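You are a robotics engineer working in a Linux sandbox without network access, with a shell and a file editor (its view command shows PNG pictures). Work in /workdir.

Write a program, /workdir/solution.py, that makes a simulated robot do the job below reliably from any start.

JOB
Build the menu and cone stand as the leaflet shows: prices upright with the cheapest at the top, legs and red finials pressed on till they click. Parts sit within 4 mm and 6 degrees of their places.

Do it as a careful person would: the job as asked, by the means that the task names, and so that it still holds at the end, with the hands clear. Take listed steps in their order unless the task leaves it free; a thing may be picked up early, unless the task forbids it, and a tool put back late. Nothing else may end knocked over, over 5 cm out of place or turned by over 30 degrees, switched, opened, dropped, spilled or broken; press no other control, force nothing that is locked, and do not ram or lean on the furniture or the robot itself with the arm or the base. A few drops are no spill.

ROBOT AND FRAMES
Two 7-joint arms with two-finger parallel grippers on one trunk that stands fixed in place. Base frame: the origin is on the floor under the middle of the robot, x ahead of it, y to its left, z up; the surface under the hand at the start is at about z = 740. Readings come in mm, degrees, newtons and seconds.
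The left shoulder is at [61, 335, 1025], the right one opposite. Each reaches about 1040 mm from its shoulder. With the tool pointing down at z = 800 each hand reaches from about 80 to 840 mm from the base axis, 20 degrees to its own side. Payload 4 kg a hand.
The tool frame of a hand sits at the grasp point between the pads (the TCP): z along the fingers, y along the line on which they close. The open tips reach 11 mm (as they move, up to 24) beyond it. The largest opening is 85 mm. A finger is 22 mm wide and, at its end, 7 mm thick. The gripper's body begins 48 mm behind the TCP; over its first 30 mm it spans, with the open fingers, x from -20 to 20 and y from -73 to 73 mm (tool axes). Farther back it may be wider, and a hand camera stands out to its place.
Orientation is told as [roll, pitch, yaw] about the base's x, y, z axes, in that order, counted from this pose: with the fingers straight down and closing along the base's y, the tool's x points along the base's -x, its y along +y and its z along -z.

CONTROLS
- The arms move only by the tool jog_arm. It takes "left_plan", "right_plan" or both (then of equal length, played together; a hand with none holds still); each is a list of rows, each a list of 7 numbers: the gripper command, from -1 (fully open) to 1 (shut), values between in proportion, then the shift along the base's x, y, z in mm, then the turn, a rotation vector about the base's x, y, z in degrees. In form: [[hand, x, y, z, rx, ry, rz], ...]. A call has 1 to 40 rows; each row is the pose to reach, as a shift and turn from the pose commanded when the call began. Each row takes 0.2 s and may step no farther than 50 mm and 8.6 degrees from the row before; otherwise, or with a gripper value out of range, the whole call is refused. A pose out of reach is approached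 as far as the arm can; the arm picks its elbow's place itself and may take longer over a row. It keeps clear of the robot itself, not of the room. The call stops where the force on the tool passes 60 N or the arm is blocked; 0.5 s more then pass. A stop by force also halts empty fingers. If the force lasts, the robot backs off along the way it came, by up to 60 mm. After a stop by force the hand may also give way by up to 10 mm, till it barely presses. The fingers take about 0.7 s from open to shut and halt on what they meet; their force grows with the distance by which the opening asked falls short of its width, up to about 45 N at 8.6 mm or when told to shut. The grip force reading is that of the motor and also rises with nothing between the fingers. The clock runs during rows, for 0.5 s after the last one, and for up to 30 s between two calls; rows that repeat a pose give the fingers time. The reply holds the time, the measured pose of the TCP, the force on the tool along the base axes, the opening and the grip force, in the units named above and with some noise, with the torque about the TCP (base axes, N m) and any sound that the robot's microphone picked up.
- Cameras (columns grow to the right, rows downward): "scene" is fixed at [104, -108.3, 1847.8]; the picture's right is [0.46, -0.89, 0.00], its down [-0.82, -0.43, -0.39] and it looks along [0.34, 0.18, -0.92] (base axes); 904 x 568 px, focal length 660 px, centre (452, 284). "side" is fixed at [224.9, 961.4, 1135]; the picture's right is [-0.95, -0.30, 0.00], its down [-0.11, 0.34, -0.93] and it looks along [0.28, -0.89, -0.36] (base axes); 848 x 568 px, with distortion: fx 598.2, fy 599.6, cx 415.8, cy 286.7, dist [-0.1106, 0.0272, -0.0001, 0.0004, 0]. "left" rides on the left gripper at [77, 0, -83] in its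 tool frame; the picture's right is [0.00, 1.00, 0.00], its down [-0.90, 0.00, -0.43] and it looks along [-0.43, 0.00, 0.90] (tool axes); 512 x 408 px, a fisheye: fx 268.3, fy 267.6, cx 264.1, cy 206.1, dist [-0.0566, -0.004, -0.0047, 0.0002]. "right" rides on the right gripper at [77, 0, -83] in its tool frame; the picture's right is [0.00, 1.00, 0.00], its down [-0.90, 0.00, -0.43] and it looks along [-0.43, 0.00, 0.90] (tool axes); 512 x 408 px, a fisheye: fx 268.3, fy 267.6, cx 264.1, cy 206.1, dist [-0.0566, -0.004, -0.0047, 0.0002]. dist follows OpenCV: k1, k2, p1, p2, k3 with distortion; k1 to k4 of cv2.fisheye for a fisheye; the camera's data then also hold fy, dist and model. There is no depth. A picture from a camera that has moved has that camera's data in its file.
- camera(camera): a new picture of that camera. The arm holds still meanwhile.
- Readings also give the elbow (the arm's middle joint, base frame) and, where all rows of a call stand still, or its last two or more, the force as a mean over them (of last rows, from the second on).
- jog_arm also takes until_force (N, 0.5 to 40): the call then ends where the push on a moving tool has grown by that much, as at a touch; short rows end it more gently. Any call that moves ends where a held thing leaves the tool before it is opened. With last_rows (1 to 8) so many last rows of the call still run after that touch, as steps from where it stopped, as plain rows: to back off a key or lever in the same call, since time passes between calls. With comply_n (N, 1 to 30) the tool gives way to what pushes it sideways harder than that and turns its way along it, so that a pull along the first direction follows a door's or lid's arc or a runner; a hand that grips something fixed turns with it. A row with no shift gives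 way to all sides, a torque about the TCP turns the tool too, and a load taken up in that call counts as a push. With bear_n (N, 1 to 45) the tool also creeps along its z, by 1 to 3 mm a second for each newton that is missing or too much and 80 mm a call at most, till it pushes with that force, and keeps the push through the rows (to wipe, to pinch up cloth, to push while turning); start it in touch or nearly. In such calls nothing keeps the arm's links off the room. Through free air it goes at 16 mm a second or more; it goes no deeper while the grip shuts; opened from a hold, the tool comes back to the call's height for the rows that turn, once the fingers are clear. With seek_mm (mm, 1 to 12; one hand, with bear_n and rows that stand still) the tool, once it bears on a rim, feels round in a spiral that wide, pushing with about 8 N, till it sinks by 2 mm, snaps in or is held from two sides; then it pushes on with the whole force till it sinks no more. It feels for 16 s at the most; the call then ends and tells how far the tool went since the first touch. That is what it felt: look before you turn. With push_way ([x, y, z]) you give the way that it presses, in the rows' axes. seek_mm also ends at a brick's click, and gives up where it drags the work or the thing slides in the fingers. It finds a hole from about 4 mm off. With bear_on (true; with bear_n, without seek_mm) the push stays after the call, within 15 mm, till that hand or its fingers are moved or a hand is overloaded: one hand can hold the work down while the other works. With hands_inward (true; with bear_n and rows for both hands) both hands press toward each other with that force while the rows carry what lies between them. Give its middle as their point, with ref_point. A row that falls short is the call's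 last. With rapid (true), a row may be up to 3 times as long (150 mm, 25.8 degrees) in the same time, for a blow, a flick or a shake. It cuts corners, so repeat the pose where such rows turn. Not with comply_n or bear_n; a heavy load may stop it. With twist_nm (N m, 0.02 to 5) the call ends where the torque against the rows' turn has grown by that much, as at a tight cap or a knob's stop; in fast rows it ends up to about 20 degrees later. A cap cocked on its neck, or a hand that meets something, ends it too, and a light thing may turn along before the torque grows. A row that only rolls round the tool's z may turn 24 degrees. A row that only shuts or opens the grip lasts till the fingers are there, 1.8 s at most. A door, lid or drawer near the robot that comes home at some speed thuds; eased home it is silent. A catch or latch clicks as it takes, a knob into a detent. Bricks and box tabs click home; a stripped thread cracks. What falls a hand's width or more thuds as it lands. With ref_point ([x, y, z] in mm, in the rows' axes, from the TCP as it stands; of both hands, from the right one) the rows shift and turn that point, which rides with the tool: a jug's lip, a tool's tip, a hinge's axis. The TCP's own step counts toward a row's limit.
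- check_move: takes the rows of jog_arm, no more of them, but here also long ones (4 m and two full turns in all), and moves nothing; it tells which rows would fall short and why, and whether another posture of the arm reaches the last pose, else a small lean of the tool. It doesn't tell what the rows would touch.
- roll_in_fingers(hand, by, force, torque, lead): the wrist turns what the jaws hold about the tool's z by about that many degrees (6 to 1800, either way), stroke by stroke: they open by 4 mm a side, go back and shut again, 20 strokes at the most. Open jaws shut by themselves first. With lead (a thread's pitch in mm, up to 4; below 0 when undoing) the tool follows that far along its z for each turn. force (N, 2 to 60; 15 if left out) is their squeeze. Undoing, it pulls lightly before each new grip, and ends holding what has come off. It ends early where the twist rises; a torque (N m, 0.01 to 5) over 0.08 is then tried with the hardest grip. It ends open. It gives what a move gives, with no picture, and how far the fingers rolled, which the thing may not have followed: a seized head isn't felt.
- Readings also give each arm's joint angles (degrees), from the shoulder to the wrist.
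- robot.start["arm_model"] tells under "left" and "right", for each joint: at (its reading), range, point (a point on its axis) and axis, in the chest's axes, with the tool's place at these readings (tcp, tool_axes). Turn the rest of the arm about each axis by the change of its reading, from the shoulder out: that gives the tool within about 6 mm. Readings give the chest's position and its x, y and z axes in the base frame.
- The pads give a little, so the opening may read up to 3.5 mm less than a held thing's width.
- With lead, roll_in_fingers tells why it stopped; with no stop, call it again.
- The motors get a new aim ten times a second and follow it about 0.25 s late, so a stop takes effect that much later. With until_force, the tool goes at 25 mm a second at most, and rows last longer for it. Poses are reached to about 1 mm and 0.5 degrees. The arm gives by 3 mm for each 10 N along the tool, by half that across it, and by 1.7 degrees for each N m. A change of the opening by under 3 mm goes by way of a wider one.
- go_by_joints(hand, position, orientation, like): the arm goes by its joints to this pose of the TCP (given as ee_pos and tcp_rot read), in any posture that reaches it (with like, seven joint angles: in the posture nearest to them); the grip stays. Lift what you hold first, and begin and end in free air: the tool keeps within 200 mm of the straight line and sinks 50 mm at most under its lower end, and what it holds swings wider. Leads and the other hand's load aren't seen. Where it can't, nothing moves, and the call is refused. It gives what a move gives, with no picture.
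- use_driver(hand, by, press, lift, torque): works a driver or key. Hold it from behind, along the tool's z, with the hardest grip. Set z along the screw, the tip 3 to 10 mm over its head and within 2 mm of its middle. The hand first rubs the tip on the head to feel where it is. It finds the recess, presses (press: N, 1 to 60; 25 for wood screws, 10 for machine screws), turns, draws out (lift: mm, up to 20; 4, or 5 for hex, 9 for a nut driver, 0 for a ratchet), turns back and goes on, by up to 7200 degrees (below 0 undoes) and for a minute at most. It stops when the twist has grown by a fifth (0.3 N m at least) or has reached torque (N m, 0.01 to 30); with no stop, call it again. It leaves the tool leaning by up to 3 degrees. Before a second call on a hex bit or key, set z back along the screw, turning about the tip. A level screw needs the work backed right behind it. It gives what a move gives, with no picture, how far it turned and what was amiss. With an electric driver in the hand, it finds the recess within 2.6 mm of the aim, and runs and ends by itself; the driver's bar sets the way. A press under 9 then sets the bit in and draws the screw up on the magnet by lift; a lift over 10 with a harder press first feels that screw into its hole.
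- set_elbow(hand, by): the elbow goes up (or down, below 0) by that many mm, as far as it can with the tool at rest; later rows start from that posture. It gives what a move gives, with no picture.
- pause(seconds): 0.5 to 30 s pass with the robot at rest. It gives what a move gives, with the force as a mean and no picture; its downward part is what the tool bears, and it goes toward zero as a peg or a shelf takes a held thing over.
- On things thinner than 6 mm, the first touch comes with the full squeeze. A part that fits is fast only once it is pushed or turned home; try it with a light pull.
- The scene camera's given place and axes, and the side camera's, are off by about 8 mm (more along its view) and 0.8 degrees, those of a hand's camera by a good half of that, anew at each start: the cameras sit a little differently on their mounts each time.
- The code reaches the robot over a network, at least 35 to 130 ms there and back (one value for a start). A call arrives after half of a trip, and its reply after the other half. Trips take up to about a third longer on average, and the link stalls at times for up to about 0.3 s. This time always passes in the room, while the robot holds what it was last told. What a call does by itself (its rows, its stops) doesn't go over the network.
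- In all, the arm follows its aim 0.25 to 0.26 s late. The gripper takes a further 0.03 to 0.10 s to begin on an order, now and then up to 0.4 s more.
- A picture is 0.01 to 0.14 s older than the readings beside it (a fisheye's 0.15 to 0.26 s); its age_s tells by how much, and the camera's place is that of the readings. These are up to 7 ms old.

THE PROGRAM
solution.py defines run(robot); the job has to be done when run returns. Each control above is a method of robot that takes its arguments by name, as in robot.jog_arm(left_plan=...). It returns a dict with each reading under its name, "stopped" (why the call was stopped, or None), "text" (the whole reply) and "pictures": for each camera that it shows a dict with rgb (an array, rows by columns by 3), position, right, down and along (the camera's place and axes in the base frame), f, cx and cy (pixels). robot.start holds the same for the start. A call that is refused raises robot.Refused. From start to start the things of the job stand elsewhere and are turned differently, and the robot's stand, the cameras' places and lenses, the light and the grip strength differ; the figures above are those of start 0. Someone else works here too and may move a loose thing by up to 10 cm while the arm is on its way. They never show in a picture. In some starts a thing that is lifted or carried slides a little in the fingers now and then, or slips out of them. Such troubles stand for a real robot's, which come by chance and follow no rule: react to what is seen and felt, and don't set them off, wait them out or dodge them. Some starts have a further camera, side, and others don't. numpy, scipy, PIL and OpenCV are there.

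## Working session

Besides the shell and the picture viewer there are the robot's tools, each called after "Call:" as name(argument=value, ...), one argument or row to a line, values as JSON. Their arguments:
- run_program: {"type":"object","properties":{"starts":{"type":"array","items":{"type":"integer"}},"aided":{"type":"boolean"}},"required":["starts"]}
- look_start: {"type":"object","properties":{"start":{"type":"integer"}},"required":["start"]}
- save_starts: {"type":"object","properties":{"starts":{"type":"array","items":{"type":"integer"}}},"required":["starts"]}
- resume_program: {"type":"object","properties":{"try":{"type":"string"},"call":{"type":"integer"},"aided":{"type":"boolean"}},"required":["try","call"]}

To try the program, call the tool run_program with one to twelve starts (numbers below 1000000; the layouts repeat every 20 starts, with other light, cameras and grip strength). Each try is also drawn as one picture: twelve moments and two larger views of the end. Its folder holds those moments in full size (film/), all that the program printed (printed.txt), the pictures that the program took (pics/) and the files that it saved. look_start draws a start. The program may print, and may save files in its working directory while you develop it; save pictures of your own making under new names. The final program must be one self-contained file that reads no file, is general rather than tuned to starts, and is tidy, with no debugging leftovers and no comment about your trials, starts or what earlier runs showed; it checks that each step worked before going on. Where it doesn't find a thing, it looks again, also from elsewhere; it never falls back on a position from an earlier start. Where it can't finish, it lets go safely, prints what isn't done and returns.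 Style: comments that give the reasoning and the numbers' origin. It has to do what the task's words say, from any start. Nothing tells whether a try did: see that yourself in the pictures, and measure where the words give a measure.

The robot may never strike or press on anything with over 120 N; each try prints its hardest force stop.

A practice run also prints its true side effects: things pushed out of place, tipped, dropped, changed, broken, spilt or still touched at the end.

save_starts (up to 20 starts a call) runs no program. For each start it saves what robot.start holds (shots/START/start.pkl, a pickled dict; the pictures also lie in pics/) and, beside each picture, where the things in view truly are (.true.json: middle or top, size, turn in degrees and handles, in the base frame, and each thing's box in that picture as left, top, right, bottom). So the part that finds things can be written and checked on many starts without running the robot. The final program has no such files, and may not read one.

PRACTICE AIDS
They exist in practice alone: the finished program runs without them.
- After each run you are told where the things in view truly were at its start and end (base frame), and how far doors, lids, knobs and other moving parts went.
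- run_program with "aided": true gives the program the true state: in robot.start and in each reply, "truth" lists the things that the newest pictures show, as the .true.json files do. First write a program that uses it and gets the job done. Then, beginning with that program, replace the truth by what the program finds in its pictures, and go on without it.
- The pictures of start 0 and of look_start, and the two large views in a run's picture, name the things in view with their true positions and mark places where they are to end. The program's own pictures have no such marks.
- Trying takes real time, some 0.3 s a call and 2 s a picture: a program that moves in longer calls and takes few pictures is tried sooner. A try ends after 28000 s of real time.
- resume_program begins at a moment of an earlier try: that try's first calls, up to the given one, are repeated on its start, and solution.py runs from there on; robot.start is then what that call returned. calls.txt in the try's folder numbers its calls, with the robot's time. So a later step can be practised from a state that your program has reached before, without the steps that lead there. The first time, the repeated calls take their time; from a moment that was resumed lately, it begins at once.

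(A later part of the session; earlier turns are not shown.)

```bash
cd /workdir; cat src/10_geometry.py src/20_shapes.py
```

```text
import functools
import itertools
import math

import cv2
import numpy as np
from scipy.spatial.transform import Rotation

# ======================================================================
# Poses: 4x4 matrices in mm; angles in degrees
# ======================================================================

TABLE_Z = 740.0
TOOL_DOWN = np.diag([-1.0, 1.0, -1.0])      # the tool's axes at roll = pitch = yaw = 0
UP = np.array([0.0, 0.0, 1.0])


def turn(vector):
    """Rotation matrix of a rotation vector."""
    return Rotation.from_rotvec(np.asarray(vector, float), degrees=True).as_matrix()


def turn_of(matrix):
    """Rotation vector of a rotation matrix."""
    return Rotation.from_matrix(matrix).as_rotvec(degrees=True)


def pose(place=(0, 0, 0), axes=None):
    T = np.eye(4)
    T[:3, 3] = place
    if axes is not None:
        T[:3, :3] = axes
    return T


def yawed(place, yaw):
    return pose(place, turn([0, 0, yaw]))


def inverse(T):
    return pose(-T[:3, :3].T @ T[:3, 3], T[:3, :3].T)


def carry(T, points):
    return np.asarray(points, float) @ T[:3, :3].T + T[:3, 3]


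def shifted(T, shift):
    return pose(T[:3, 3] + shift, T[:3, :3])


def turned(T, vector, about):
    """T turned by a rotation vector about a point, both in the base frame."""
    R = turn(vector)
    return pose(about + R @ (T[:3, 3] - about), R @ T[:3, :3])


def gap(A, B):
    """Distance and angle between two poses."""
    return (float(np.linalg.norm(A[:3, 3] - B[:3, 3])),
            float(np.linalg.norm(turn_of(A[:3, :3] @ B[:3, :3].T))))


def unit(v):
    v = np.asarray(v, float)
    return v / (np.linalg.norm(v, axis=-1, keepdims=True) + 1e-12)


def angle_between(a, b):
    return math.degrees(math.acos(np.clip(unit(a) @ unit(b), -1, 1)))


def heading(v):
    return math.degrees(math.atan2(v[1], v[0]))


def level(azimuth):
    """The level unit vector of that heading."""
    return np.array([math.cos(math.radians(azimuth)), math.sin(math.radians(azimuth)), 0.0])


class Boxes:
    """A set of oriented boxes, for asking what hides a point and what is near it."""

    def __init__(self, centres=(), axes=(), halves=()):
        self.centres = np.array(centres, float).reshape(-1, 3)
        self.axes = np.array(axes, float).reshape(-1, 3, 3)
        self.halves = np.array(halves, float).reshape(-1, 3)

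    @staticmethod
    def spanning(*spans):
        """Upright boxes, each given as (x0, x1, y0, y1, z0, z1)."""
        s = np.array(spans, float).reshape(-1, 3, 2)
        return Boxes(s.mean(2), [np.eye(3)] * len(s), abs(s[..., 1] - s[..., 0]) / 2)

    @staticmethod
    def union(sets):
        sets = [Boxes()] + list(sets)
        return Boxes(*(np.concatenate([getattr(b, name) for b in sets])
                       for name in ("centres", "axes", "halves")))

    def at(self, T):
        return Boxes(carry(T, self.centres), T[:3, :3] @ self.axes, self.halves)

    def grown(self, by):
        return Boxes(self.centres, self.axes, self.halves + by)

    def local(self, points):
        """The points in each box's own frame: (point, box, 3)."""
        flat = points @ self.axes.transpose(1, 0, 2).reshape(3, -1)
        return flat.reshape(len(points), -1, 3) - np.einsum("bi,bij->bj", self.centres, self.axes)

    def hide(self, points, eye):
        """Which points have a box between them and the eye."""
        if not len(self.centres) or not len(points):
            return np.zeros(len(points), bool)
        start = self.local(points)
        way = self.local(eye[None]) - start
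        way[abs(way) < 1e-9] = 1e-9
        middle, half = -start / way, self.halves / abs(way)
        enter, leave = (middle - half).max(2), (middle + half).min(2)
        return (np.maximum(enter, 0) < np.minimum(leave, 1)).any(1)

    def distance(self, points, within=80.0):
        """Signed distance of each point to the nearest box, capped at `within`."""
        best = np.full(len(points), within)
        low, high = points.min(0) - within, points.max(0) + within
        extent = np.einsum("bij,bj->bi", abs(self.axes), self.halves)
        near = ((self.centres + extent > low) & (self.centres - extent < high)).all(1)
        for centre, axes, half in zip(self.centres[near], self.axes[near], self.halves[near]):
            out = abs((points - centre) @ axes) - half
            deepest = np.maximum(np.maximum(out[:, 0], out[:, 1]), out[:, 2])
            np.maximum(out, 0, out=out)
            best = np.minimum(best, np.sqrt(np.einsum("ni,ni->n", out, out)) + np.minimum(deepest, 0))
        return best

    def skin(self, step):
        """Points on the boxes' faces, at most `step` apart."""
        found = []
        for centre, axes, half in zip(self.centres, self.axes, self.halves):
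            ticks = [np.linspace(-1, 1, int(np.ceil(2 * h / step)) + 1) for h in half]
            grid = np.stack(np.meshgrid(*ticks), -1).reshape(-1, 3)
            found.append(centre + (grid[abs(grid).max(1) == 1] * half) @ axes.T)
        return np.concatenate(found)


# ======================================================================
# The kit. Sizes were measured in calibrated hand-camera pictures.
# Each part's frame has z up as the part sits in the finished stand.
# ======================================================================

class Shape:
    """A part as the camera sees it (its edges) and as the hand meets it (its boxes)."""

    def __init__(self):
        self.lines, self.rounds, self.holes, self.balls = [], [], [], []
        self.solid = Boxes()        # holds the whole part
        self.core = Boxes()         # lies wholly inside it, to tell its own hidden edges

    def block(self, *span, edges=True):
        box = Boxes.spanning(span)
        self.solid = Boxes.union([self.solid, box])
        self.core = Boxes.union([self.core, box.grown(-0.3)])
        if edges:
            self.frame(*span)
        return self

    def frame(self, x0, x1, y0, y1, z0, z1):
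        for z in (z0, z1):
            self.rim(x0, x1, y0, y1, z)
        for x, y in itertools.product((x0, x1), (y0, y1)):
            self.line((x, y, z0), (x, y, z1))
        return self

    def rim(self, x0, x1, y0, y1, z):
        return self.line((x0, y0, z), (x1, y0, z), (x1, y1, z), (x0, y1, z), (x0, y0, z))

    def line(self, *corners):
        self.lines += [np.array(pair, float) for pair in zip(corners, corners[1:])]
        return self

    def round(self, x, y, z0, z1, r0, r1=None):
        """A cylinder or cone along z."""
        r1 = r0 if r1 is None else r1
        self.rounds.append((x, y, z0, z1, r0, r1))
        count = 1 if r0 == r1 else 6
        zs, rs = np.linspace(z0, z1, count + 1), np.linspace(r0, r1, count + 1)
        for i in range(count):
            outer, inner = max(rs[i:i + 2]), 0.69 * min(rs[i:i + 2])
            self.solid = Boxes.union([self.solid, Boxes.spanning(
                (x - outer, x + outer, y - outer, y + outer, zs[i], zs[i + 1]))])
            self.core = Boxes.union([self.core, Boxes.spanning(
                (x - inner, x + inner, y - inner, y + inner, zs[i] + 0.3, zs[i + 1] - 0.3))])
        return self

    def hole(self, x, y, z, r):
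        self.holes.append((x, y, z, r))
        return self

    def ball(self, z, r):
        self.balls.append((z, r))
        self.solid = Boxes.union([self.solid, Boxes.spanning((-r, r, -r, r, z - r, z + r))])
        return self

    def outline(self, eye, step):
        """Points about `step` apart on the edges and outlines seen from `eye` (part frame).

        Returns the points, their tangents and the number of the edge each lies on.
        """
        pieces = []

        def straight(a, b):
            length = np.linalg.norm(b - a)
            count = max(2, int(length / step))
            # Corners are left out: there the picture's edge is rounded off.
            share = np.linspace(0, 1, count)[:, None] * 0.9 + 0.05 if length > 30 else \
                (np.arange(count)[:, None] + 1) / (count + 1)
            pieces.append((a + share * (b - a), np.tile(unit(b - a), (count, 1))))

        def circle(centre, r, u, v, keep=None):
            phi = np.linspace(0, 2 * np.pi, max(12, int(9 * r / step)), endpoint=False)[:, None]
            out, along = np.cos(phi) * u + np.sin(phi) * v, np.cos(phi) * v - np.sin(phi) * u
            points = centre + r * out
            shown = slice(None) if keep is None else keep(points, out)
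            pieces.append((points[shown], along[shown]))

        ex, ey = np.eye(3)[:2]
        for a, b in self.lines:
            straight(a, b)
        for x, y, z, r in self.holes:
            circle(np.array([x, y, z]), r, ex, ey)
        for x, y, z0, z1, r0, r1 in self.rounds:
            slope = (r1 - r0) / (z1 - z0)
            for z, r, cap_seen in ((z0, r0, eye[2] < z0), (z1, r1, eye[2] > z1)):
                circle(np.array([x, y, z]), r, ex, ey, lambda p, out: cap_seen | (
                    ((eye - p) * (out - slope * UP)).sum(1) > 0))
            # The outline is where the wall's normal stands square to the line of sight.
            aside = np.array([eye[0] - x, eye[1] - y, 0])
            cosine = (r0 + slope * (eye[2] - z0)) / (np.linalg.norm(aside) + 1e-9)
            for side in (-1, 1):
                if abs(cosine) < 1:
                    out = level(heading(aside) + side * math.degrees(math.acos(cosine)))
                    straight(np.array([x, y, z0]) + r0 * out, np.array([x, y, z1]) + r1 * out)
                else:
                    pieces.append((np.zeros((0, 3)),) * 2)
        for z, r in self.balls:
            sight = eye - z * UP
            near = r / np.linalg.norm(sight)
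            u = unit(np.cross(sight, [0.3, 0.9, 0.1]))
            circle(z * UP + r * near * unit(sight), r * math.sqrt(1 - near ** 2), u, np.cross(unit(sight), u))
        points, tangents = (np.concatenate(column) for column in zip(*pieces))
        edges = np.concatenate([np.full(len(p), i) for i, (p, _) in enumerate(pieces)])
        seen = ~self.core.hide(points, eye)
        return points[seen], tangents[seen], edges[seen]


FOOT_TOP = 33.0
SOCKET_X, SOCKET_Y = 105.0, 52.0        # the posts' sockets, in the foot's frame
PEG_X, PEG_Y = 116.0, -42.0             # the legs' pegs; the trough's recess lies between them
PEG = 14.0
RECESS_DEPTH = 8.0
POST_TOP = 175.4                        # the post's upper shoulder, from its lower one
TENON = 26.0
PIN = 30.4
GROOVE_END = 42.0
SLAT_HEIGHT = 22.0
RAIL_HEIGHT = 15.5
LEG_TOP = 49.0
LEG_PIN = 12.5
CONE_HOLE_X = 68.0
CONE_LENGTH = 115.0


def make_shapes():
    """Outer edges are given 0.2 mm inside the faces, where their rounding makes them appear."""
    foot = Shape().block(-134.8, 134.8, -79.8, 79.8, 0, FOOT_TOP)
    foot.rim(-91.3, 91.3, PEG_Y - 25.5, PEG_Y + 25.5, FOOT_TOP)
    for s in (-1, 1):
        foot.rim(s * SOCKET_X - 10.5, s * SOCKET_X + 10.5, SOCKET_Y - 8.5, SOCKET_Y + 8.5, FOOT_TOP)
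        foot.round(s * PEG_X, PEG_Y, FOOT_TOP, FOOT_TOP + PEG - 0.5, 3.7)

    # The post's groove opens toward its +x.
    w = 14.8
    post = Shape().block(-9.8, 9.8, -8, 8, -TENON, 0).round(0, 0, POST_TOP, POST_TOP + PIN, 4.4)
    post.block(-w, w, -w, w, 0, GROOVE_END, edges=False).block(-w, 7, -w, w, 0, POST_TOP, edges=False)
    post.rim(-w, w, -w, w, 0).line((w, -7, GROOVE_END), (w, 7, GROOVE_END))
    post.line((-w, -w, POST_TOP), (-w, w, POST_TOP)).line((7, -7, POST_TOP), (7, 7, POST_TOP))
    for s in (-1, 1):
        post.block(-w, w, 7 * s, w * s, 0, POST_TOP, edges=False)
        post.line((-w, w * s, 0), (-w, w * s, POST_TOP), (w, w * s, POST_TOP), (w, w * s, 0))
        post.line((w, 7 * s, GROOVE_END), (w, 7 * s, POST_TOP), (7, 7 * s, POST_TOP))

    slat = Shape().block(-96.3, 96.3, -5.8, 5.8, 0.2, SLAT_HEIGHT - 0.2)

    top_rail = Shape().block(-121.8, 121.8, -14.8, 14.8, 0.2, RAIL_HEIGHT)
    top_rail.block(-74.6, 74.6, -5.2, 5.2, RAIL_HEIGHT, 55.8)
    cone_rail = Shape().block(-132, 132, -28, 28, 0.2, 15)
    for s in (-1, 1):
        top_rail.hole(s * SOCKET_X, 0, RAIL_HEIGHT, 5.5)
        cone_rail.hole(s * PEG_X, 0, 15, 4.2)
    for x in (-CONE_HOLE_X, 0, CONE_HOLE_X):
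        cone_rail.hole(x, 0, 15, 18.6)

    # Of the trough only the rolled rim is a clean edge.
    trough = Shape().block(-90, 90, -24, 24, 0, 16.4, edges=False)
    for s in (-1, 1):
        trough.line((-85, 24.1 * s, 16.4), (85, 24.1 * s, 16.4)).line((90.1 * s, -20, 16.4), (90.1 * s, 20, 16.4))

    leg = Shape().round(0, 0, 0.3, LEG_TOP, 11.9).round(0, 0, LEG_TOP, LEG_TOP + LEG_PIN, 3.7)
    finial = Shape().ball(12.5, 12.8)
    cone = Shape().round(0, 0, 0, CONE_LENGTH, 4.6, 27.9)

    # The leaflet is an A3 board that leans back by 30 degrees; its frame lies in the board,
    # at the middle of its lower edge. A prop stands behind it.
    leaflet = Shape().block(0, 3, -210, 210, 0, 300, edges=False)
    leaflet.line((0, -210, 300), (0, -210, 0), (0, 210, 0), (0, 210, 300), (0, -210, 300))
    leaflet.solid = Boxes.union([leaflet.solid, Boxes.spanning((0, 190, -210, 210, -8, 10)).at(
        pose(axes=turn([0, -30, 0])))])
    return {"leaflet": leaflet, "foot": foot, "post": post, "slat": slat, "top rail": top_rail,
            "cone rail": cone_rail, "trough": trough, "leg": leg, "finial": finial, "cone": cone}


SHAPES = make_shapes()


# ----------------------------------------------------------------------
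# The hand, in the tool frame
# ----------------------------------------------------------------------

def tip_reach(opening):
    """How far the fingertips stand beyond the TCP: 11 mm open, 24 shut, on a 57 mm link."""
    return math.sqrt(57.15 ** 2 - (opening / 2 - 4.9) ** 2) - 32.7


def finger_boxes(opening):
    """The pads, and the links that carry them."""
    y, tip = opening / 2, tip_reach(opening)
    spans = []
    for s in (-1, 1):
        spans += [(-11, 11, s * y, s * (y + 7.5), tip - 38, tip),
                  (-14, 14, s * (y + 1), s * (y + 14), tip - 46, tip - 27),
                  (-20, 20, s * (y + 1), s * (y + 31), tip - 66, tip - 38),
                  (-20, 20, 0, s * (55 + 0.22 * opening), -85, tip - 62)]
    return Boxes.spanning(*spans, (-38, 38, -40, 40, -145, -62))
```

```bash
cd /workdir; cat src/30_vision.py
```

```text
# ======================================================================
# Pictures, and fitting the parts' shapes to their edges
# ======================================================================

# Shades, as mean and spread of (ln R/G, ln B/G, mean ln level) less the table cloth's own.
# Taking the cloth as the reference cancels the camera's colour cast and exposure.
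SHADES = {
    "cloth": ((0.0, 0.0, -0.05), (0.05, 0.05, 0.40)),
    "white": ((0.11, 0.10, 0.80), (0.05, 0.07, 0.28)),
    "yellow": ((0.22, -0.72, 0.35), (0.08, 0.19, 0.35)),
    "orange": ((0.54, -0.47, 0.25), (0.09, 0.11, 0.35)),
    "purple": ((0.33, 0.54, 0.00), (0.09, 0.11, 0.35)),
    "brown": ((0.34, -0.04, -0.30), (0.09, 0.08, 0.35)),
    "pink": ((0.42, 0.15, 0.50), (0.07, 0.06, 0.30)),
    "blue": ((0.02, 0.33, -0.25), (0.07, 0.10, 0.35)),
    "beech": ((0.31, -0.21, 0.45), (0.08, 0.08, 0.33)),
    "red": ((0.85, 0.04, 0.00), (0.18, 0.08, 0.40)),
}


class Mount:
    """How a camera truly sits against the place it reports (6 numbers, in its own axes)."""

    def __init__(self, spread_mm, spread_deg):
        self.error = np.zeros(6)
        self.spread = np.array([spread_mm] * 3 + [spread_deg] * 3)
        self.cloth = None       # the table cloth's shade in this camera


class View:
    """One picture. For a hand camera, `hand` gives the gripper's boxes in the base frame."""

    def __init__(self, picture, mount, hand=None):
        self.mount, self.hand = mount, hand or Boxes()
        u, _, v = np.linalg.svd(np.array([picture["right"], picture["down"], picture["along"]], float).T)
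        self.reported = pose(picture["position"], u @ v)
        self.focal = np.array([picture["f"], picture.get("fy", picture["f"])], float)
        self.centre = np.array([picture["cx"], picture["cy"]], float)
        self.fisheye = picture.get("model") == "fisheye"
        self.dist = np.array(picture.get("dist", [0] * 5), float)
        self.rgb = np.asarray(picture["rgb"])
        # Colour differences count double, as dark wood on the green cloth differs in little else.
        self.tones = cv2.cvtColor(self.rgb.astype(np.float32), cv2.COLOR_RGB2YCrCb) * np.float32([1, 2, 2])
        self.usable = np.zeros(self.rgb.shape[:2], np.uint8)
        self.usable[3:-3, 3:-3] = 1
        if self.fisheye:    # the picture's corners are black beyond 262 px from its middle
            rows, columns = np.indices(self.usable.shape)
            self.usable[np.hypot(columns - self.centre[0], rows - self.centre[1]) > 250] = 0

    @property
    def T(self):
        return self.reported @ pose(self.mount.error[:3], turn(self.mount.error[3:]))

    def project(self, points):
        T = self.T
        p = (points - T[:3, 3]) @ T[:3, :3]
        r = np.hypot(p[..., 0], p[..., 1]) + 1e-9
        k = self.dist
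        if self.fisheye:
            t = np.minimum(np.arctan2(r, p[..., 2]), 1.4)
            scale = t * (1 + t ** 2 * (k[0] + t ** 2 * (k[1] + t ** 2 * (k[2] + t ** 2 * k[3])))) / r
        else:
            t = np.minimum(r / np.maximum(p[..., 2], 1e-6), 1.5)
            scale = t * (1 + t ** 2 * (k[0] + t ** 2 * (k[1] + t ** 2 * k[4]))) / r
        return p[..., :2] * scale[..., None] * self.focal + self.centre

    def rays(self, pixels):
        K = np.array([[self.focal[0], 0, self.centre[0]], [0, self.focal[1], self.centre[1]], [0, 0, 1]])
        undo = cv2.fisheye.undistortPoints if self.fisheye else cv2.undistortPoints
        flat = undo(np.asarray(pixels, float).reshape(-1, 1, 2), K, self.dist).reshape(-1, 2)
        return unit(np.c_[flat, np.ones(len(flat))]) @ self.T[:3, :3].T

    def inside(self, pixels):
        height, width = self.usable.shape
        u, v = np.rint(pixels[..., 0]).astype(int), np.rint(pixels[..., 1]).astype(int)
        return self.usable[np.clip(v, 0, height - 1), np.clip(u, 0, width - 1)] > 0

    def shows(self, points, others=None):
        """The points' pixels, and which of them neither the hand nor those boxes hide."""
        pixels = self.project(points)
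        seen = self.inside(pixels)
        seen[seen] = ~Boxes.union([self.hand, others or Boxes()]).hide(points[seen], self.T[:3, 3])
        return pixels, seen

    def clear(self):
        """1 where the picture shows the room and not the gripper."""
        height, width = self.usable.shape
        pixels = np.stack(np.meshgrid(np.arange(2, width, 4), np.arange(2, height, 4)), -1)
        eye = self.T[:3, 3]
        hidden = self.hand.hide(eye + 300 * self.rays(pixels), eye).reshape(pixels.shape[:2])
        return self.usable * (cv2.resize(hidden.astype(np.float32), (width, height)) < 0.1)

    def shades(self):
        """For each shade, how likely each pixel is to be of it."""
        logs = np.log(cv2.GaussianBlur(self.rgb.astype(np.float32), (0, 0), 0.6) + 8)
        shade = np.stack([logs[..., 0] - logs[..., 1], logs[..., 2] - logs[..., 1], logs.mean(2)], -1)
        # The cloth is the commonest hue on the table's plane within the arms' reach.
        grid = np.stack(np.meshgrid(np.arange(300, 800, 12.0), np.arange(-480, 400, 12.0), [TABLE_Z]), -1)
        pixels, seen = self.shows(grid.reshape(-1, 3))
        samples = shade[pixels[seen, 1].astype(int), pixels[seen, 0].astype(int)]
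        if self.mount.cloth is None:
            alike = np.linalg.norm(samples[::5, None, :2] - samples[None, ::2, :2], axis=2) < 0.04
            self.mount.cloth = samples[::5][alike.sum(1).argmax()]
        cloth = samples[np.linalg.norm(samples[:, :2] - self.mount.cloth[:2], axis=1) < 0.07]
        if len(cloth) > 200:
            self.mount.cloth = np.median(cloth, 0)
        shade -= self.mount.cloth
        odds = {name: (1 + (((shade - np.float32(mean)) / np.float32(spread)) ** 2).sum(2) / 8) ** -5.5
                for name, (mean, spread) in SHADES.items()}
        total = sum(odds.values()) + 0.002
        return {name: (value / total).astype(np.float32) for name, value in odds.items()}

    def edge_samples(self, shape, T, others):
        """The part's edge points that this picture should show.

        Returns their places, their pixels, the edges' normals in the picture, how far
        each moves along that normal per mm of shift (a row of 3), and their edge numbers.
        """
        eye = self.T[:3, 3]
        local_eye = carry(inverse(T), eye)
        step = np.clip(4 * np.linalg.norm(local_eye) / self.focal[0], 2, 6)
        points, tangents, edges = shape.outline(local_eye, step)
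        points, tangents = carry(T, points), tangents @ T[:3, :3].T
        pixels, keep = self.shows(points, others)
        points, tangents, edges, pixels = points[keep], tangents[keep], edges[keep], pixels[keep]
        slopes = np.stack([self.project(points + 0.1 * e) - pixels for e in np.eye(3)], -1) / 0.1
        along = unit(np.einsum("nij,nj->ni", slopes, tangents))
        normals = along[:, ::-1] * [1, -1]
        # Two edges within 2.5 px blur into one, and a point seen end-on has no edge.
        apart = pixels[:, None] - pixels[None]
        across = abs(np.einsum("nmi,ni->nm", apart, normals))
        crowded = ((across < 2.5) & (across > 0.6) & (abs(np.einsum("nmi,ni->nm", apart, along)) < 3)
                   & (abs(along @ along.T) > 0.9) & (edges[:, None] != edges[None])).any(1)
        keep = ~crowded & (np.linalg.norm(np.cross(tangents, unit(points - eye)), axis=1) > 0.15)
        return (points[keep], pixels[keep], normals[keep],
                np.einsum("ni,nij->nj", normals, slopes)[keep], edges[keep])

    def edges_across(self, pixels, normals, reach):
        """The picture's edges on each normal, within `reach` px: their offsets and strengths (0..1)."""
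        ticks = np.arange(-reach - 1.5, reach + 1.6, 0.5)
        profile = 0
        for side in (-1.2, 0, 1.2):
            at = (pixels + side * normals[:, ::-1] * [1, -1])[:, None] + ticks[:, None] * normals[:, None]
            at = at.astype(np.float32)
            profile = profile + cv2.remap(self.tones, at[..., 0], at[..., 1], cv2.INTER_CUBIC,
                                          borderMode=cv2.BORDER_REPLICATE) / 3
        slope = np.linalg.norm(profile[:, 3:] - profile[:, :-3], axis=2)
        light = profile[:, 1:-2, 0] + 40
        before, here, after = slope[:, :-2], slope[:, 1:-1], slope[:, 2:]
        peak = (here > before) & (here >= after)
        offsets = (ticks[2:-3] + 0.25) + 0.25 * (after - before) / np.maximum(2 * here - before - after, 1e-6)
        # The camera's sharpening puts a faint echo beside each strong edge.
        peak &= here > 0.35 * cv2.dilate(here, np.ones((1, 13), np.uint8))
        contrast = here / light[:, 1:-1]
        strength = np.where(peak, contrast ** 2 / (contrast ** 2 + 0.11 ** 2), 0)
        best = np.argsort(-strength, axis=1)[:, :5]
        return np.take_along_axis(offsets * peak, best, 1), np.take_along_axis(strength, best, 1)


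class Guess:
    """A part's pose under fitting. It may shift and turn about the axes of `frame`, by about `spread`."""

    def __init__(self, shape, T, frame, spread, others=None):
        self.shape, self.first, self.frame = shape, T, frame
        self.spread, self.others = np.array(spread, float), others or Boxes()
        self.change = np.zeros(6)
        self.support = 0.0      # the share of its expected edge points that the pictures show
        self.count = 0
        self.doubt = self.spread.copy()

    @property
    def T(self):
        return self.frame @ pose(self.change[:3], turn(self.change[3:])) @ inverse(self.frame) @ self.first


def lever(slopes, points, frame):
    """How edge points move in the picture for shifts along, and turns about, the frame's axes."""
    return np.c_[slopes @ frame[:3, :3], np.radians(np.cross(points - frame[:3, 3], slopes) @ frame[:3, :3])]


def fit(guesses, views, blur=3.0, mounts=()):
    """Move the guesses (and those mounts) till their edges lie on the pictures' edges.

    Each edge point is drawn toward the picture's edges near it, weighted by their strength
    and by a bell whose width shrinks from `blur` px, the error allowed at the outset, to 0.5 px.
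    """
    movers = list(guesses) + list(mounts)
    size = 6 * len(movers)
    spread = np.concatenate([m.spread for m in movers])
    widths = [blur]
    while widths[-1] > 0.5:
        widths.append(max(0.5, widths[-1] * 0.62))
    for width in widths + [0.5]:
        blocks = []
        for i, guess in enumerate(guesses):
            for view in views:
                points, pixels, normals, slopes, _ = view.edge_samples(guess.shape, guess.T, guess.others)
                if not len(points):
                    continue
                rows = np.zeros((len(points), size))
                rows[:, 6 * i:6 * i + 6] = lever(slopes, points, guess.frame @ pose(guess.change[:3]))
                if view.mount in movers:
                    j = 6 * movers.index(view.mount)
                    rows[:, j:j + 6] = -lever(slopes, points, view.T)
                blocks.append((rows, *view.edges_across(pixels, normals, math.ceil(2.5 * width + 1)),
                               np.full(len(points), i)))
        if not blocks:
            return
        rows, offsets, strengths, owner = (np.concatenate(column) for column in zip(*blocks))
        now = np.concatenate([g.change for g in guesses] + [m.error for m in mounts])
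        step = np.zeros(size)
        for _ in range(6):
            bell = strengths * np.exp(-0.5 * ((offsets - (rows @ step)[:, None]) / width) ** 2)
            weights = bell / (bell.sum(1, keepdims=True) + 0.15)
            # Neighbouring points err together, so each counts as good to twice the bell's width.
            normal = (rows.T * weights.sum(1)) @ rows / (2 * width) ** 2 + np.diag(spread ** -2.0)
            step = np.linalg.solve(normal, rows.T @ (weights * offsets).sum(1) / (2 * width) ** 2 - now / spread ** 2)
        for i, mover in enumerate(movers):
            (mover.change if i < len(guesses) else mover.error)[:] += step[6 * i:6 * i + 6]
    doubt = np.sqrt(np.diag(np.linalg.inv(normal)))
    shown = (strengths * (abs(offsets - (rows @ step)[:, None]) < 0.9)).max(1)
    for i, guess in enumerate(guesses):
        guess.count = int((owner == i).sum())
        guess.support = float(shown[owner == i].sum() / (guess.count + 3))
        guess.doubt = doubt[6 * i:6 * i + 6]
```

```bash
cd /workdir; cat src/40_search.py src/50_kinematics.py; cat dev/common.py dev/rec.py
```

```text
# ======================================================================
# Finding parts that lie on the table
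# ======================================================================

def resting(height, vector=(0, 0, 0)):
    return pose((0, 0, height), turn(vector))


CONE_SLOPE = math.degrees(math.atan((27.9 - 4.6) / CONE_LENGTH))

# The ways a part can lie on the table; the first is how the kit is laid out.
RESTS = {
    "leaflet": [resting(8, (0, 30, 0))],
    "foot": [resting(0)],
    "post": [resting(15, (0, -90, 0))],
    "slat": [resting(0)],
    "top rail": [resting(0)],
    "cone rail": [resting(0)],
    "trough": [resting(0)],
    "leg": [resting(0)],
    "finial": [resting(0)],
    "cone": [resting(4.4, (0, 90 - CONE_SLOPE, 0))],
}

# Per kind: the shades that it shows, and one that must make up at least that share of it.
LOOKS = {
    "leaflet": (("white",), "white", 0.6),
    "foot": (("brown",), "brown", 0.9),
    "post": (("beech", "brown"), "beech", 0.55),
    "top rail": (("brown", "blue"), "blue", 0.2),
    "cone rail": (("beech",), "beech", 0.7),
    "trough": (("white",), "white", 0.7),
    "leg": (("beech",), "beech", 0.7),
    "finial": (("red",), "red", 0.5),
    "cone": (("beech", "red", "white", "pink"), "beech", 0.4),
}


class Part:
    def __init__(self, kind, shade=None):
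        self.kind, self.shape = kind, SHAPES[kind]
        self.name = f"{shade} {kind}" if shade else kind
        self.looks = ((shade,), shade, 0.7) if shade else LOOKS[kind]
        self.T = None           # its pose, None while it is unknown
        self.seat = None        # its pose in the foot's frame once it is built in

    @property
    def boxes(self):
        return Boxes() if self.T is None else self.shape.solid.at(self.T)


def middle_of(shape, T):
    solid = shape.solid
    return carry(T, ((solid.centres + solid.halves).max(0) + (solid.centres - solid.halves).min(0)) / 2)


def on_table(part, T, others, spread_mm=8.0, spread_deg=5.0):
    """A guess that may slide and spin on the table."""
    return Guess(part.shape, T, pose(middle_of(part.shape, T)),
                 [spread_mm, spread_mm, 0.05, 0.02, 0.02, spread_deg], others)


class TopView:
    """The pictures' shades laid over each other on level planes, seen from straight above."""

    CELL = 3.0

    def __init__(self, views, x_range=(130, 1090), y_range=(-760, 680)):
        self.views = views
        self.grid = np.stack(np.meshgrid(np.arange(*x_range, self.CELL), np.arange(*y_range, self.CELL)), -1)
        self.planes = {}

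    def plane(self, height):
        """Per shade its weighted mean over the pictures; under "open", the most cloth any of them shows."""
        height = 5 * round(height / 5)
        if height not in self.planes:
            points = np.dstack([self.grid, np.full(self.grid.shape[:2], TABLE_Z + height)])
            sums = {name: np.zeros(self.grid.shape[:2], np.float32) for name in (*SHADES, "open")}
            total = 1e-4
            for view in self.views:
                pixels = view.project(points).astype(np.float32)
                sight = view.T[:3, 3] - points
                # Steep, near views are sharpest and show least of the parts' sides.
                weight = np.float32(unit(sight)[..., 2].clip(0) ** 6 * (view.focal[0] / sight[..., 2]) ** 2)
                weight *= cv2.remap(view.clear, pixels, None, cv2.INTER_NEAREST)
                total = total + weight
                for name, image in view.shades.items():
                    flat = cv2.remap(image, pixels, None, cv2.INTER_LINEAR)
                    sums[name] += weight * flat
                    if name == "cloth":
                        sums["open"] = np.maximum(sums["open"], flat * (weight > 0.01))
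            self.planes[height] = {name: value if name == "open" else value / total for name, value in sums.items()}
        return self.planes[height]

    def cells(self, points):
        return (np.asarray(points)[..., :2] - self.grid[0, 0]) / self.CELL

    def stamp(self, boxes, origin, size):
        """The boxes' shadow from above, as a mask of that size whose cell (0, 0) lies at `origin`."""
        mask = np.zeros(size, np.uint8)
        signs = np.array(list(itertools.product((-1, 1), repeat=3)))
        for centre, axes, half in zip(boxes.centres, boxes.axes, boxes.halves):
            corners = ((centre + (signs * half) @ axes.T)[:, :2] - origin) / self.CELL
            cv2.fillConvexPoly(mask, cv2.convexHull(np.rint(corners * 16).astype(np.int32)), 1, shift=4)
        return mask

    def candidates(self, part, rest, taken, count):
        """The likeliest places of the part lying that way: its shades within its shadow, cloth around."""
        shades, main, share = part.looks
        solid = part.shape.solid
        if part.kind == "leaflet":      # only its lowest strip lies near one level plane
            solid = Boxes.spanning((0, 3, -210, 210, 0, 45))
        middle = solid.at(rest).skin(6).mean(0) * [1, 1, 0]
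        skin = solid.at(rest).skin(6)
        height = np.percentile(skin[:, 2], 75)
        plane = self.plane(height)
        body = sum(plane[name] for name in shades)
        radius = int(np.linalg.norm(skin[:, :2] - middle[:2], axis=1).max() / self.CELL) + 7
        size = (2 * radius + 1,) * 2
        upright = part.kind in ("leg", "finial") and rest[2, 2] > 0.99
        yaws = [0] if upright else range(0, 360 if part.kind in ("post", "cone", "leaflet") else 180, 4)
        best, best_yaw = np.zeros_like(body), np.zeros_like(body)
        for yaw in yaws:
            mask = self.stamp(solid.grown(-1.2).at(yawed((0, 0, 0), yaw) @ shifted(rest, -middle)),
                              -radius * self.CELL, size)
            ring = cv2.dilate(mask, np.ones((9, 9), np.uint8)) - cv2.dilate(mask, np.ones((3, 3), np.uint8))

            def mean(image, where):
                return cv2.filter2D(image, -1, np.float32(where / where.sum()), borderType=cv2.BORDER_CONSTANT)

            score = (mean(body, mask) * mean(plane["open"] * (1 - 0.5 * body), ring)
                     * np.minimum(mean(plane[main], mask) / share, 1))
            best_yaw[score > best] = yaw
            best = np.maximum(best, score)
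        best[self.stamp(taken, self.grid[0, 0], best.shape) > 0] = 0
        found = []
        while len(found) < count and best.max() > 0.12:
            row, column = np.unravel_index(best.argmax(), best.shape)
            found.append((float(best[row, column]), yawed((*self.grid[row, column], TABLE_Z), best_yaw[row, column])
                          @ shifted(rest, -middle)))
            best[self.stamp(solid.grown(8).at(found[-1][1]), self.grid[0, 0], best.shape) > 0] = 0
            best[row, column] = 0
        return found


def likeness(guess, part, views):
    """The share of the part's upward faces that the pictures show in the part's shades."""
    shape = part.shape
    points = carry(guess.T, shape.core.skin(5) if len(shape.core.centres) else shape.solid.grown(-7).skin(3))
    values = []
    for view in views:
        pixels, seen = view.shows(points, guess.others)
        seen[seen] = ~shape.core.grown(-0.5).at(guess.T).hide(points[seen], view.T[:3, 3])
        at = np.rint(pixels[seen]).astype(int)
        values.append(sum(view.shades[name][at[:, 1], at[:, 0]] for name in part.looks[0]))
    values = np.concatenate(values)
    return float(values.sum() / (len(values) + 1))


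def nearest_views(views, place, count):
    """The pictures that show that place largest."""
    def size(view):
        sight = view.T[:3, 3] - place
        return view.shows(place + np.array([[0, 0, 0], [40, 40, 0], [-40, -40, 0], [40, -40, 0], [-40, 40, 0]]))[
            1].mean() * view.focal[0] / np.linalg.norm(sight) * unit(sight)[2]
    return sorted(views, key=size, reverse=True)[:count]


def search(part, top, others, rests, count=3):
    """The best fitting guess of where the part lies, clear of the other things, or None."""
    best, best_mark = None, 0.0
    for rest in rests:
        for score, T in top.candidates(part, rest, others, count):
            middle = middle_of(part.shape, T)
            views = nearest_views(top.views, middle, 3)
            # The shadow hardly tells the ends of these apart; their edges do.
            for flip in (0, 180) if part.kind in ("foot", "post") else (0,):
                start = turned(T, [0, 0, flip], middle)
                guess = on_table(part, start, others, *((25, 8) if part.kind == "leaflet" else ()))
                fit([guess], views, blur=9 if part.kind == "leaflet" else 4)
                mark = score * guess.support * likeness(guess, part, views)
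                if mark > best_mark:
                    best, best_mark = guess, mark
    if best is not None:
        best.mark = best_mark
    return best


# ======================================================================
# The arms' kinematics, to choose grasps and ways that the joints allow
# ======================================================================

def spin_about(axis, degrees):
    """Rotation matrices about one axis, for an array of angles."""
    K = np.cross(np.eye(3), axis)
    t = np.radians(degrees)[..., None, None]
    return np.eye(3) + np.sin(t) * K + (1 - np.cos(t)) * (K @ K)


def zyz_angles(R, sign):
    """The angles of R = Rz(a) Ry(b) Rz(c), with b of that sign."""
    return np.degrees(np.stack([np.arctan2(sign * R[..., 1, 2], sign * R[..., 0, 2]),
                                sign * np.arccos(R[..., 2, 2].clip(-1, 1)),
                                np.arctan2(sign * R[..., 2, 1], -sign * R[..., 2, 0])], -1))


class Chain:
    """One arm. With all joints at zero it stands straight up, rolling and bending joints in turn."""

    SWIVELS = np.array([0, -15, 15, -30, 30, -45, 45, -60, 60, -80, 80.0])

    def __init__(self, model, chest):
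        self.limits = np.array(model["range"], float)
        self.points, self.axes = [], []
        undo = chest
        for angle, point, axis in zip(model["at"], model["point"], model["axis"]):
            self.points.append(carry(undo, point))
            self.axes.append(unit(undo[:3, :3] @ axis))
            undo = undo @ turned(np.eye(4), -angle * unit(axis), np.array(point))
        self.points, self.axes = np.array(self.points), np.array(self.axes)
        self.tool = undo @ pose(model["tcp"], np.array(model["tool_axes"]).T)
        self.signs = np.sign(self.axes.sum(1))
        self.shoulder = np.r_[self.points[0, :2], self.points[1, 2]]
        self.upper, self.fore, self.hand = np.diff([*self.points[1::2, 2], self.tool[2, 3]])

    def forward(self, q):
        """For joint angles (n, 7): the tool's poses, the joints' points and their axes."""
        R, t = np.tile(np.eye(3), (len(q), 1, 1)), np.zeros((len(q), 3))
        points, axes = [], []
        for j in range(7):
            points.append(R @ self.points[j] + t)
            axes.append(R @ self.axes[j])
            R = R @ spin_about(self.axes[j], q[:, j])
            t = points[-1] - R @ self.points[j]
        T = np.tile(np.eye(4), (len(q), 1, 1))
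        T[:, :3, :3], T[:, :3, 3] = R @ self.tool[:3, :3], R @ self.tool[:3, 3] + t
        return T, np.stack(points, 1), np.stack(axes, 1)

    def postures(self, T):
        """For tool poses (n, 4, 4): joint angles (n, m, 7) for m places of the elbow, and their strain.

        The arm is taken as a ball, a hinge and a ball, which is right to about 15 mm.
        """
        reach = T[:, :3, 3] - self.hand * T[:, :3, 2] - self.shoulder
        length = np.linalg.norm(reach, axis=1)[:, None, None]
        line = unit(reach)[:, None]
        aside = unit(np.cross(UP, line))
        swivel = np.radians(self.SWIVELS)[None, :, None]
        out = np.cos(swivel) * np.cross(line, aside) + np.sin(swivel) * aside
        lift = np.arccos(((self.upper ** 2 + length ** 2 - self.fore ** 2) / (2 * self.upper * length)).clip(-1, 1))
        bend = np.degrees(np.arccos(((length ** 2 - self.upper ** 2 - self.fore ** 2)
                                     / (2 * self.upper * self.fore)).clip(-1, 1)))
        upper = np.cos(lift) * line + np.sin(lift) * out
        hinge = np.cross(out, line)
        elbow = np.stack([np.cross(hinge, upper), hinge, upper], -1)
        bend = np.broadcast_to(bend, upper.shape[:2] + (1,))
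        forearm = elbow @ spin_about(np.array([0, 1.0, 0]), bend[..., 0])
        wrist = zyz_angles(forearm.swapaxes(-1, -2) @ (T[:, :3, :3] @ self.tool[:3, :3].T)[:, None], 1)
        q = np.concatenate([np.concatenate([zyz_angles(elbow, sign), bend, wrist], -1) for sign in (1, -1)], 1)
        q = q * self.signs
        return q, self.strain(q) + np.tile(self.SWIVELS / 70, 2) ** 2

    def strain(self, q):
        """How awkward postures are: 0 at ease, infinite at a joint's end or with a straight elbow or wrist."""
        room = np.minimum(q - self.limits[:, 0], self.limits[:, 1] - q)
        room[..., 3] = np.minimum(self.limits[3, 1] - q[..., 3] + 2, (q[..., 3] - 20) * 0.6)
        room[..., 5] = np.minimum(room[..., 5], q[..., 5] - 4)
        strain = (np.clip(1 - room / 22, 0, None) ** 2).sum(-1) * 4 + (q[..., 2] / 130) ** 4 + (q[..., 0] / 130) ** 4
        return np.where(room.min(-1) > 4, strain, np.inf)

    def polish(self, q, T):
        """The nearest joint angles that give the tool poses T exactly, and the error left in mm."""
        for _ in range(5):
            now, points, axes = self.forward(q)
            # A degree of error is counted as 5 mm.
            error = np.c_[T[:, :3, 3] - now[:, :3, 3], 5 * turn_of(T[:, :3, :3] @ now[:, :3, :3].swapaxes(1, 2))]
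            J = np.concatenate([np.radians(np.cross(axes, now[:, None, :3, 3] - points)), 5 * axes], 2)
            q = q + (J @ np.linalg.solve(J.swapaxes(1, 2) @ J + 0.05 * np.eye(6), error[..., None]))[..., 0]
        return q, np.linalg.norm(error, axis=1)


@functools.lru_cache(None)
def hand_balls(opening):
    """The hand as balls (x, y, z, radius) in the tool frame: fingers, body, camera and wrist."""
    fingers = finger_boxes(opening)
    fingers = Boxes(fingers.centres[:-1], fingers.axes[:-1], fingers.halves[:-1]).grown(-2).skin(13)
    return np.concatenate([
        np.c_[fingers, np.full(len(fingers), 2.0)],
        [(0, y, -68, 20) for y in (-15, 15)],
        [(0, 0, z, 41) for z in (-100, -125)],
        [(0, 0, z, 48) for z in range(-160, -320, -30)],
        [(84, 0, -96, 25), (55, 0, -120, 16)],
        [(52, y, -168, 30) for y in (-26, 0, 26)]])


def link_balls(points):
    """Balls along the forearm and the upper arm, for joint points (n, 7, 3)."""
    share = np.linspace(0, 1, 8)[None, :, None]
    wrist, elbow, shoulder = points[:, None, 5], points[:, None, 3], points[:, None, 1]
    centres = np.concatenate([wrist + share * (elbow - wrist), elbow + share[:, 1:5] * (shoulder - elbow)], 1)
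    return np.concatenate([centres, np.full(centres.shape[:2] + (1,), 58.0)], 2)


import glob,pickle,sys,os,json,time
for f in sorted(glob.glob('/workdir/src/[0-9]*.py')):
    exec(compile(open(f).read(),f,'exec'))
np.set_printoptions(precision=2,suppress=True,linewidth=170)
def tool_of(r,side): return pose(r[side+'_ee_pos'],Rotation.from_euler('xyz',r[side+'_tcp_rot'],degrees=True).as_matrix()@TOOL_DOWN)
def load_views(run,mounts=None):
    log=pickle.load(open(f'/workdir/runs/{run}/log.pkl','rb'))
    mounts=mounts or {k:Mount(5,.6) if k in('left','right') else Mount(10,1) for k in('left','right','scene','side')}
    out=[];last=None
    for i,(n,k,r) in enumerate(log):
        if 'left_ee_pos' in r:last=r
        for cam,p in r['pictures'].items():
            if 'rgb' not in p and 'jpg' in p: p['rgb']=cv2.imdecode(p['jpg'],1)
            if cam in('left','right'):
                v=View(p,mounts[cam],finger_boxes(last[cam+'_opening']).grown(1).at(tool_of(last,cam)));v.tool=tool_of(last,cam);v.opening=last[cam+'_opening']
            else: v=View(p,mounts[cam])
            v.cam=cam;v.call=i;out.append(v)
    return out,mounts
def draw(v,items,s=2,boxes=None):
    im=cv2.resize(v.rgb,None,fx=s,fy=s,interpolation=cv2.INTER_CUBIC)
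    for it in items:
        sh,T,o=(it.shape,it.T,it.others) if isinstance(it,Guess) else it
        P,px,n,_,_=v.edge_samples(sh,T,o or Boxes())
        if not len(P):continue
        off,st=v.edges_across(px,n,2);good=(st*(abs(off)<.9)).max(1)>.4
        for p,g in zip(px,good): cv2.circle(im,tuple(np.rint((p+.5)*s-.5).astype(int).tolist()),1 if s>2 else 0,(0,255,0) if g else (255,0,255),-1)
    if boxes is not None:
        for p in v.project(boxes.skin(3)): cv2.circle(im,tuple(np.rint((p+.5)*s-.5).astype(int).tolist()),0,(255,255,0),-1)
    return im[::-1,::-1].copy() if v.fisheye else im
def sheet(ims,c,out='/workdir/dev/t.png'):
    h=max(i.shape[0] for i in ims);w=max(i.shape[1] for i in ims)
    W=np.zeros((h*((len(ims)+c-1)//c),w*c,3),'u1')
    for k,i in enumerate(ims): W[k//c*h:k//c*h+i.shape[0],k%c*w:k%c*w+i.shape[1]]=i
    cv2.imwrite(out,W[...,::-1])
def truth(s):
    seen={}
    for f in sorted(glob.glob(f'/workdir/shots/{s}/pics/*.true.json')):
        for t in json.load(open(f))['things']: seen[(t['name'],tuple(t['centre']))]=t
    return list(seen.values())
def start_views(s):
    d=pickle.load(open(f'/workdir/shots/{s}/start.pkl','rb'));out={}
    for cam,p in d['pictures'].items():
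        out[cam]=View(p,Mount(5,.6),finger_boxes(85).grown(2).at(tool_of(d,cam)) if cam in('left','right') else None)
    return out,d

class Rec:
    """dev only: logs every call"""
    def __init__(s,robot):
        s._r=robot;s.log=[('start',{},robot.start)];s.start=robot.start;s.Refused=robot.Refused
    def __getattr__(s,n):
        f=getattr(s._r,n)
        def g(**kw):
            r=f(**kw);s.log.append((n,kw,r));return r
        return g
    def save(s):
        import pickle
        pickle.dump(s.log,open('log.pkl','wb'))
```

View /workdir/start0/pics/000_scene.png

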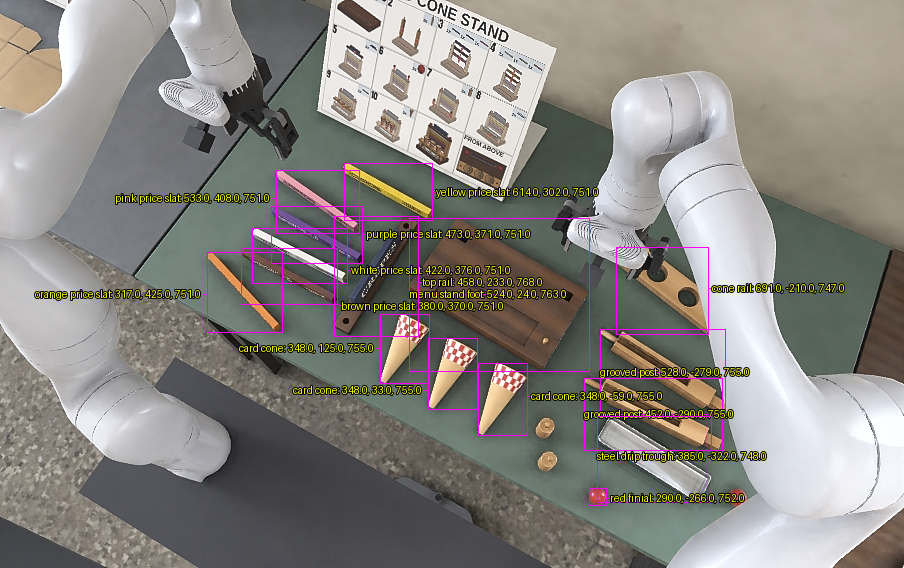

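```bash
cd /workdir; cat solution.py | sed -n 1,200p; ls runs/*; cat shots/0/pics/000_scene.true.json | head -c 1500
```

```text
import numpy as np, cv2, pickle, json, time
from scipy.spatial.transform import Rotation as Rot
R0=np.diag([-1.,1,-1])
def rpy2R(r): return Rot.from_euler('xyz',r,degrees=True).as_matrix()@R0
def R2rpy(R): return Rot.from_matrix(R@R0).as_euler('xyz',degrees=True)
def rv(R): return Rot.from_matrix(R).as_rotvec(degrees=True)
def Rv(v): return Rot.from_rotvec(v,degrees=True).as_matrix()
class Arm:
    def __init__(s,robot,side):
        s.robot=robot;s.side=side;s.read(robot.start);s.p=s.mp.copy();s.R=s.mR.copy();s.g=-1
    def read(s,r):
        s.r=r;s.mp=np.array(r[s.side+'_ee_pos']);s.mR=rpy2R(r[s.side+'_tcp_rot']);s.F=np.array(r[s.side+'_contact_force']);s.open=r[s.side+'_opening']
    def go(s,p=None,R=None,g=None,step=45,astep=8,hold=0,**kw):
        p=s.p if p is None else np.array(p,float);R=s.R if R is None else R
        if g is not None:s.g=g
        d=p-s.p;w=rv(R@s.R.T)
        n=int(max(1,np.ceil(np.linalg.norm(d)/step),np.ceil(np.linalg.norm(w)/astep)))
        rows=[[s.g,*(d*(i+1)/n),*(w*(i+1)/n)] for i in range(n)]
        rows+=[rows[-1]]*hold
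        r=s.robot.jog_arm(**{s.side+'_plan':[[float(x) for x in q] for q in rows]},**kw)
        s.read(r);s.p=p.copy();s.R=R
        if r['stopped']:
            s.p=s.mp.copy();s.R=s.mR.copy()
        return r
    def camto(s,c,R):
        return s.go(np.array(c)-R@np.array([77,0,-83.]),R,hold=1)
    def pic(s):
        return s.robot.camera(camera=s.side)

class Rec:
    """dev only: logs every call"""
    def __init__(s,robot):
        s._r=robot;s.log=[('start',{},robot.start)];s.start=robot.start;s.Refused=robot.Refused
    def __getattr__(s,n):
        f=getattr(s._r,n)
        def g(**kw):
            r=f(**kw);s.log.append((n,kw,r));return r
        return g
    def save(s):
        import pickle
        pickle.dump(s.log,open('log.pkl','wb'))
def short(r,side):
    return ' '.join(f"{k.replace(side+'_','')}={r[k]}" for k in r if k.startswith(side) or k in('t','stopped'))
def gj(A,p,R,like=None):
    kw={} if like is None else {'like':like}
    r=A.robot.go_by_joints(hand=A.side,position=[float(x) for x in p],orientation=[float(x) for x in R2rpy(R)],**kw)
    A.read(r);A.p=np.array(p,float);A.R=R
    return r
def view(A,t,d,yaw,pitch):
    R=rpy2R([0,pitch,yaw])
    al=R@np.array([-.4317,0,.902])
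    p=np.array(t)-al*d-R@np.array([77,0,-83.])
    try: r=gj(A,p,R)
    except A.robot.Refused as e:
        print('refused',e);return
    print('view',p.round(1),R2rpy(R).round(1),short(r,A.side))
    r=A.go(hold=1);print('   ',A.mp,r[A.side+'_tcp_rot'])
    c=A.pic()['pictures'][A.side]
    print('   mount',(A.mR.T@(c['position']-A.mp)).round(2),(c['position']-A.mp-A.mR@[77,0,-82.5]).round(2))
def run(robot):
  robot=Rec(robot)
  try:
    L=Arm(robot,'left');A=Arm(robot,'right')
    r=robot.check_move(right_plan=[[-1,0,0,0,0,0,-60],[-1,0,0,0,0,0,-120]]);print(r)
    r=robot.check_move(right_plan=[[-1,0,0,0,0,0,60],[-1,0,0,0,0,0,120]]);print(r)
    r=robot.check_move(right_plan=[[-1,100,0,0,0,0,0],[-1,500,0,0,0,0,0]]);print(r)
    r=gj(L,[350,450,1050],rpy2R([0,0,-90]));print(r['text'])
    for t,d,yaw,pitch in (([524,24,770],330,90,25),([524,24,770],300,180,0),([524,24,770],300,-90,0),([524,24,770],300,90,0),([524,24,770],300,20,0),([524,24,770],280,180,40),
        ([490,-290,760],280,180,25),([490,-290,760],280,180,-10),([490,-290,760],280,90,-10),([490,-290,760],280,-90,-10),([490,-290,760],280,20,-10),
        ([691,-210,750],250,20,10),([691,-210,750],250,90,0),([691,-210,750],250,180,30),
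        ([320,-190,760],230,180,-10),([320,-190,760],230,90,-10),([320,-190,760],230,180,25),([320,-190,760],230,-90,-10),
        ([348,-59,760],230,180,25),([348,-59,760],230,90,-10),([348,-59,760],230,180,-10)):
        view(A,t,d,yaw,pitch)
    R=rpy2R([0,0,180])
    gj(A,[620,-420,900],R)
    robot.camera(camera='scene');robot.camera(camera='side')
    for g in (0,.5,.7,1):
        r=A.go(g=g,hold=4);print(g,short(r,'right'));A.pic()
    A.go([620,-420,790])
    for i in range(12):
        d=[[.3,0,0],[0,.3,0],[0,0,.3],[-.3,0,0]][i//3]
        r=A.go(A.p+d);print(A.p,A.mp,r['right_tcp_rot'])
    for i in range(4):
        r=A.go(R=Rv([0,0,.2])@A.R);print(A.p,A.mp,r['right_tcp_rot'])
    r=A.go([620,-420,750],until_force=5,step=5);print(r['text'])
    r=robot.pause(seconds=1);print(short(r,'right'))
    for i in range(4):
        r=A.go(A.p+[0,0,-1],hold=2);print(short(r,'right'))
    r=A.go(A.p+[0,0,30],hold=2);print(A.p,short(r,'right'))
    A.go([620,-420,900])
  finally:
    robot.save()
runs/002_start0:
calls.txt
film
film.png
pics
printed.txt
solution.py

runs/003_start0:
calls.txt
film
film.png
pics
printed.txt
solution.py

runs/004_start0:
calls.txt
film
film.png
log.pkl
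pics
printed.txt
solution.py
{"time_s": 0.0, "things": [{"name": "menu stand foot", "centre": [524.0, 24.0, 763.0], "size": [270.0, 160.0, 47.0], "yaw": -95.0, "tilt": 0, "foot_top_z": [740.0, 787.0], "box": [409, 218, 589, 371]}, {"name": "grooved post", "centre": [528.0, -279.0, 755.0], "size": [30.0, 30.0, 232.0], "yaw": 82.0, "tilt": 90, "foot_top_z": [740.0, 770.0], "box": [600, 329, 725, 414]}, {"name": "grooved post", "centre": [452.0, -290.0, 755.0], "size": [30.0, 30.0, 232.0], "yaw": 90.0, "tilt": 90, "foot_top_z": [740.0, 770.0], "box": [584, 378, 722, 450]}, {"name": "white price slat", "centre": [422.0, 376.0, 751.0], "size": [193.0, 12.0, 22.0], "yaw": -90.0, "tilt": 0, "foot_top_z": [740.0, 762.0], "box": [252, 228, 347, 283]}, {"name": "yellow price slat", "centre": [614.0, 302.0, 751.0], "size": [193.0, 12.0, 22.0], "yaw": -94.0, "tilt": 0, "foot_top_z": [740.0, 762.0], "box": [344, 163, 432, 220]}, {"name": "orange price slat", "centre": [317.0, 425.0, 751.0], "size": [193.0, 12.0, 22.0], "yaw": -108.0, "tilt": 0, "foot_top_z": [740.0, 762.0], "box": [207, 252, 282, 332]}, {"name": "purple price slat", "centre": [473.0, 371.0, 751.0], "size": [193.0, 12.0, 22.0], "yaw": -93.0, "tilt": 0, "foot_top_z": [740.0, 762.0], "box": [271, 206, 362, 263]}, {"name": "brown price slat", "centre": [380.0, 370.0, 751.0], "size": [193.0, 12.0, 22.0], "yaw": -90.0, "tilt": 0, "foot_top_z": [740.0, 762.0], "box": [241, 248, 337, 304]}, {"name": "pink price slat", "centre": [533.0, 408.0, 751.0], "size":
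```

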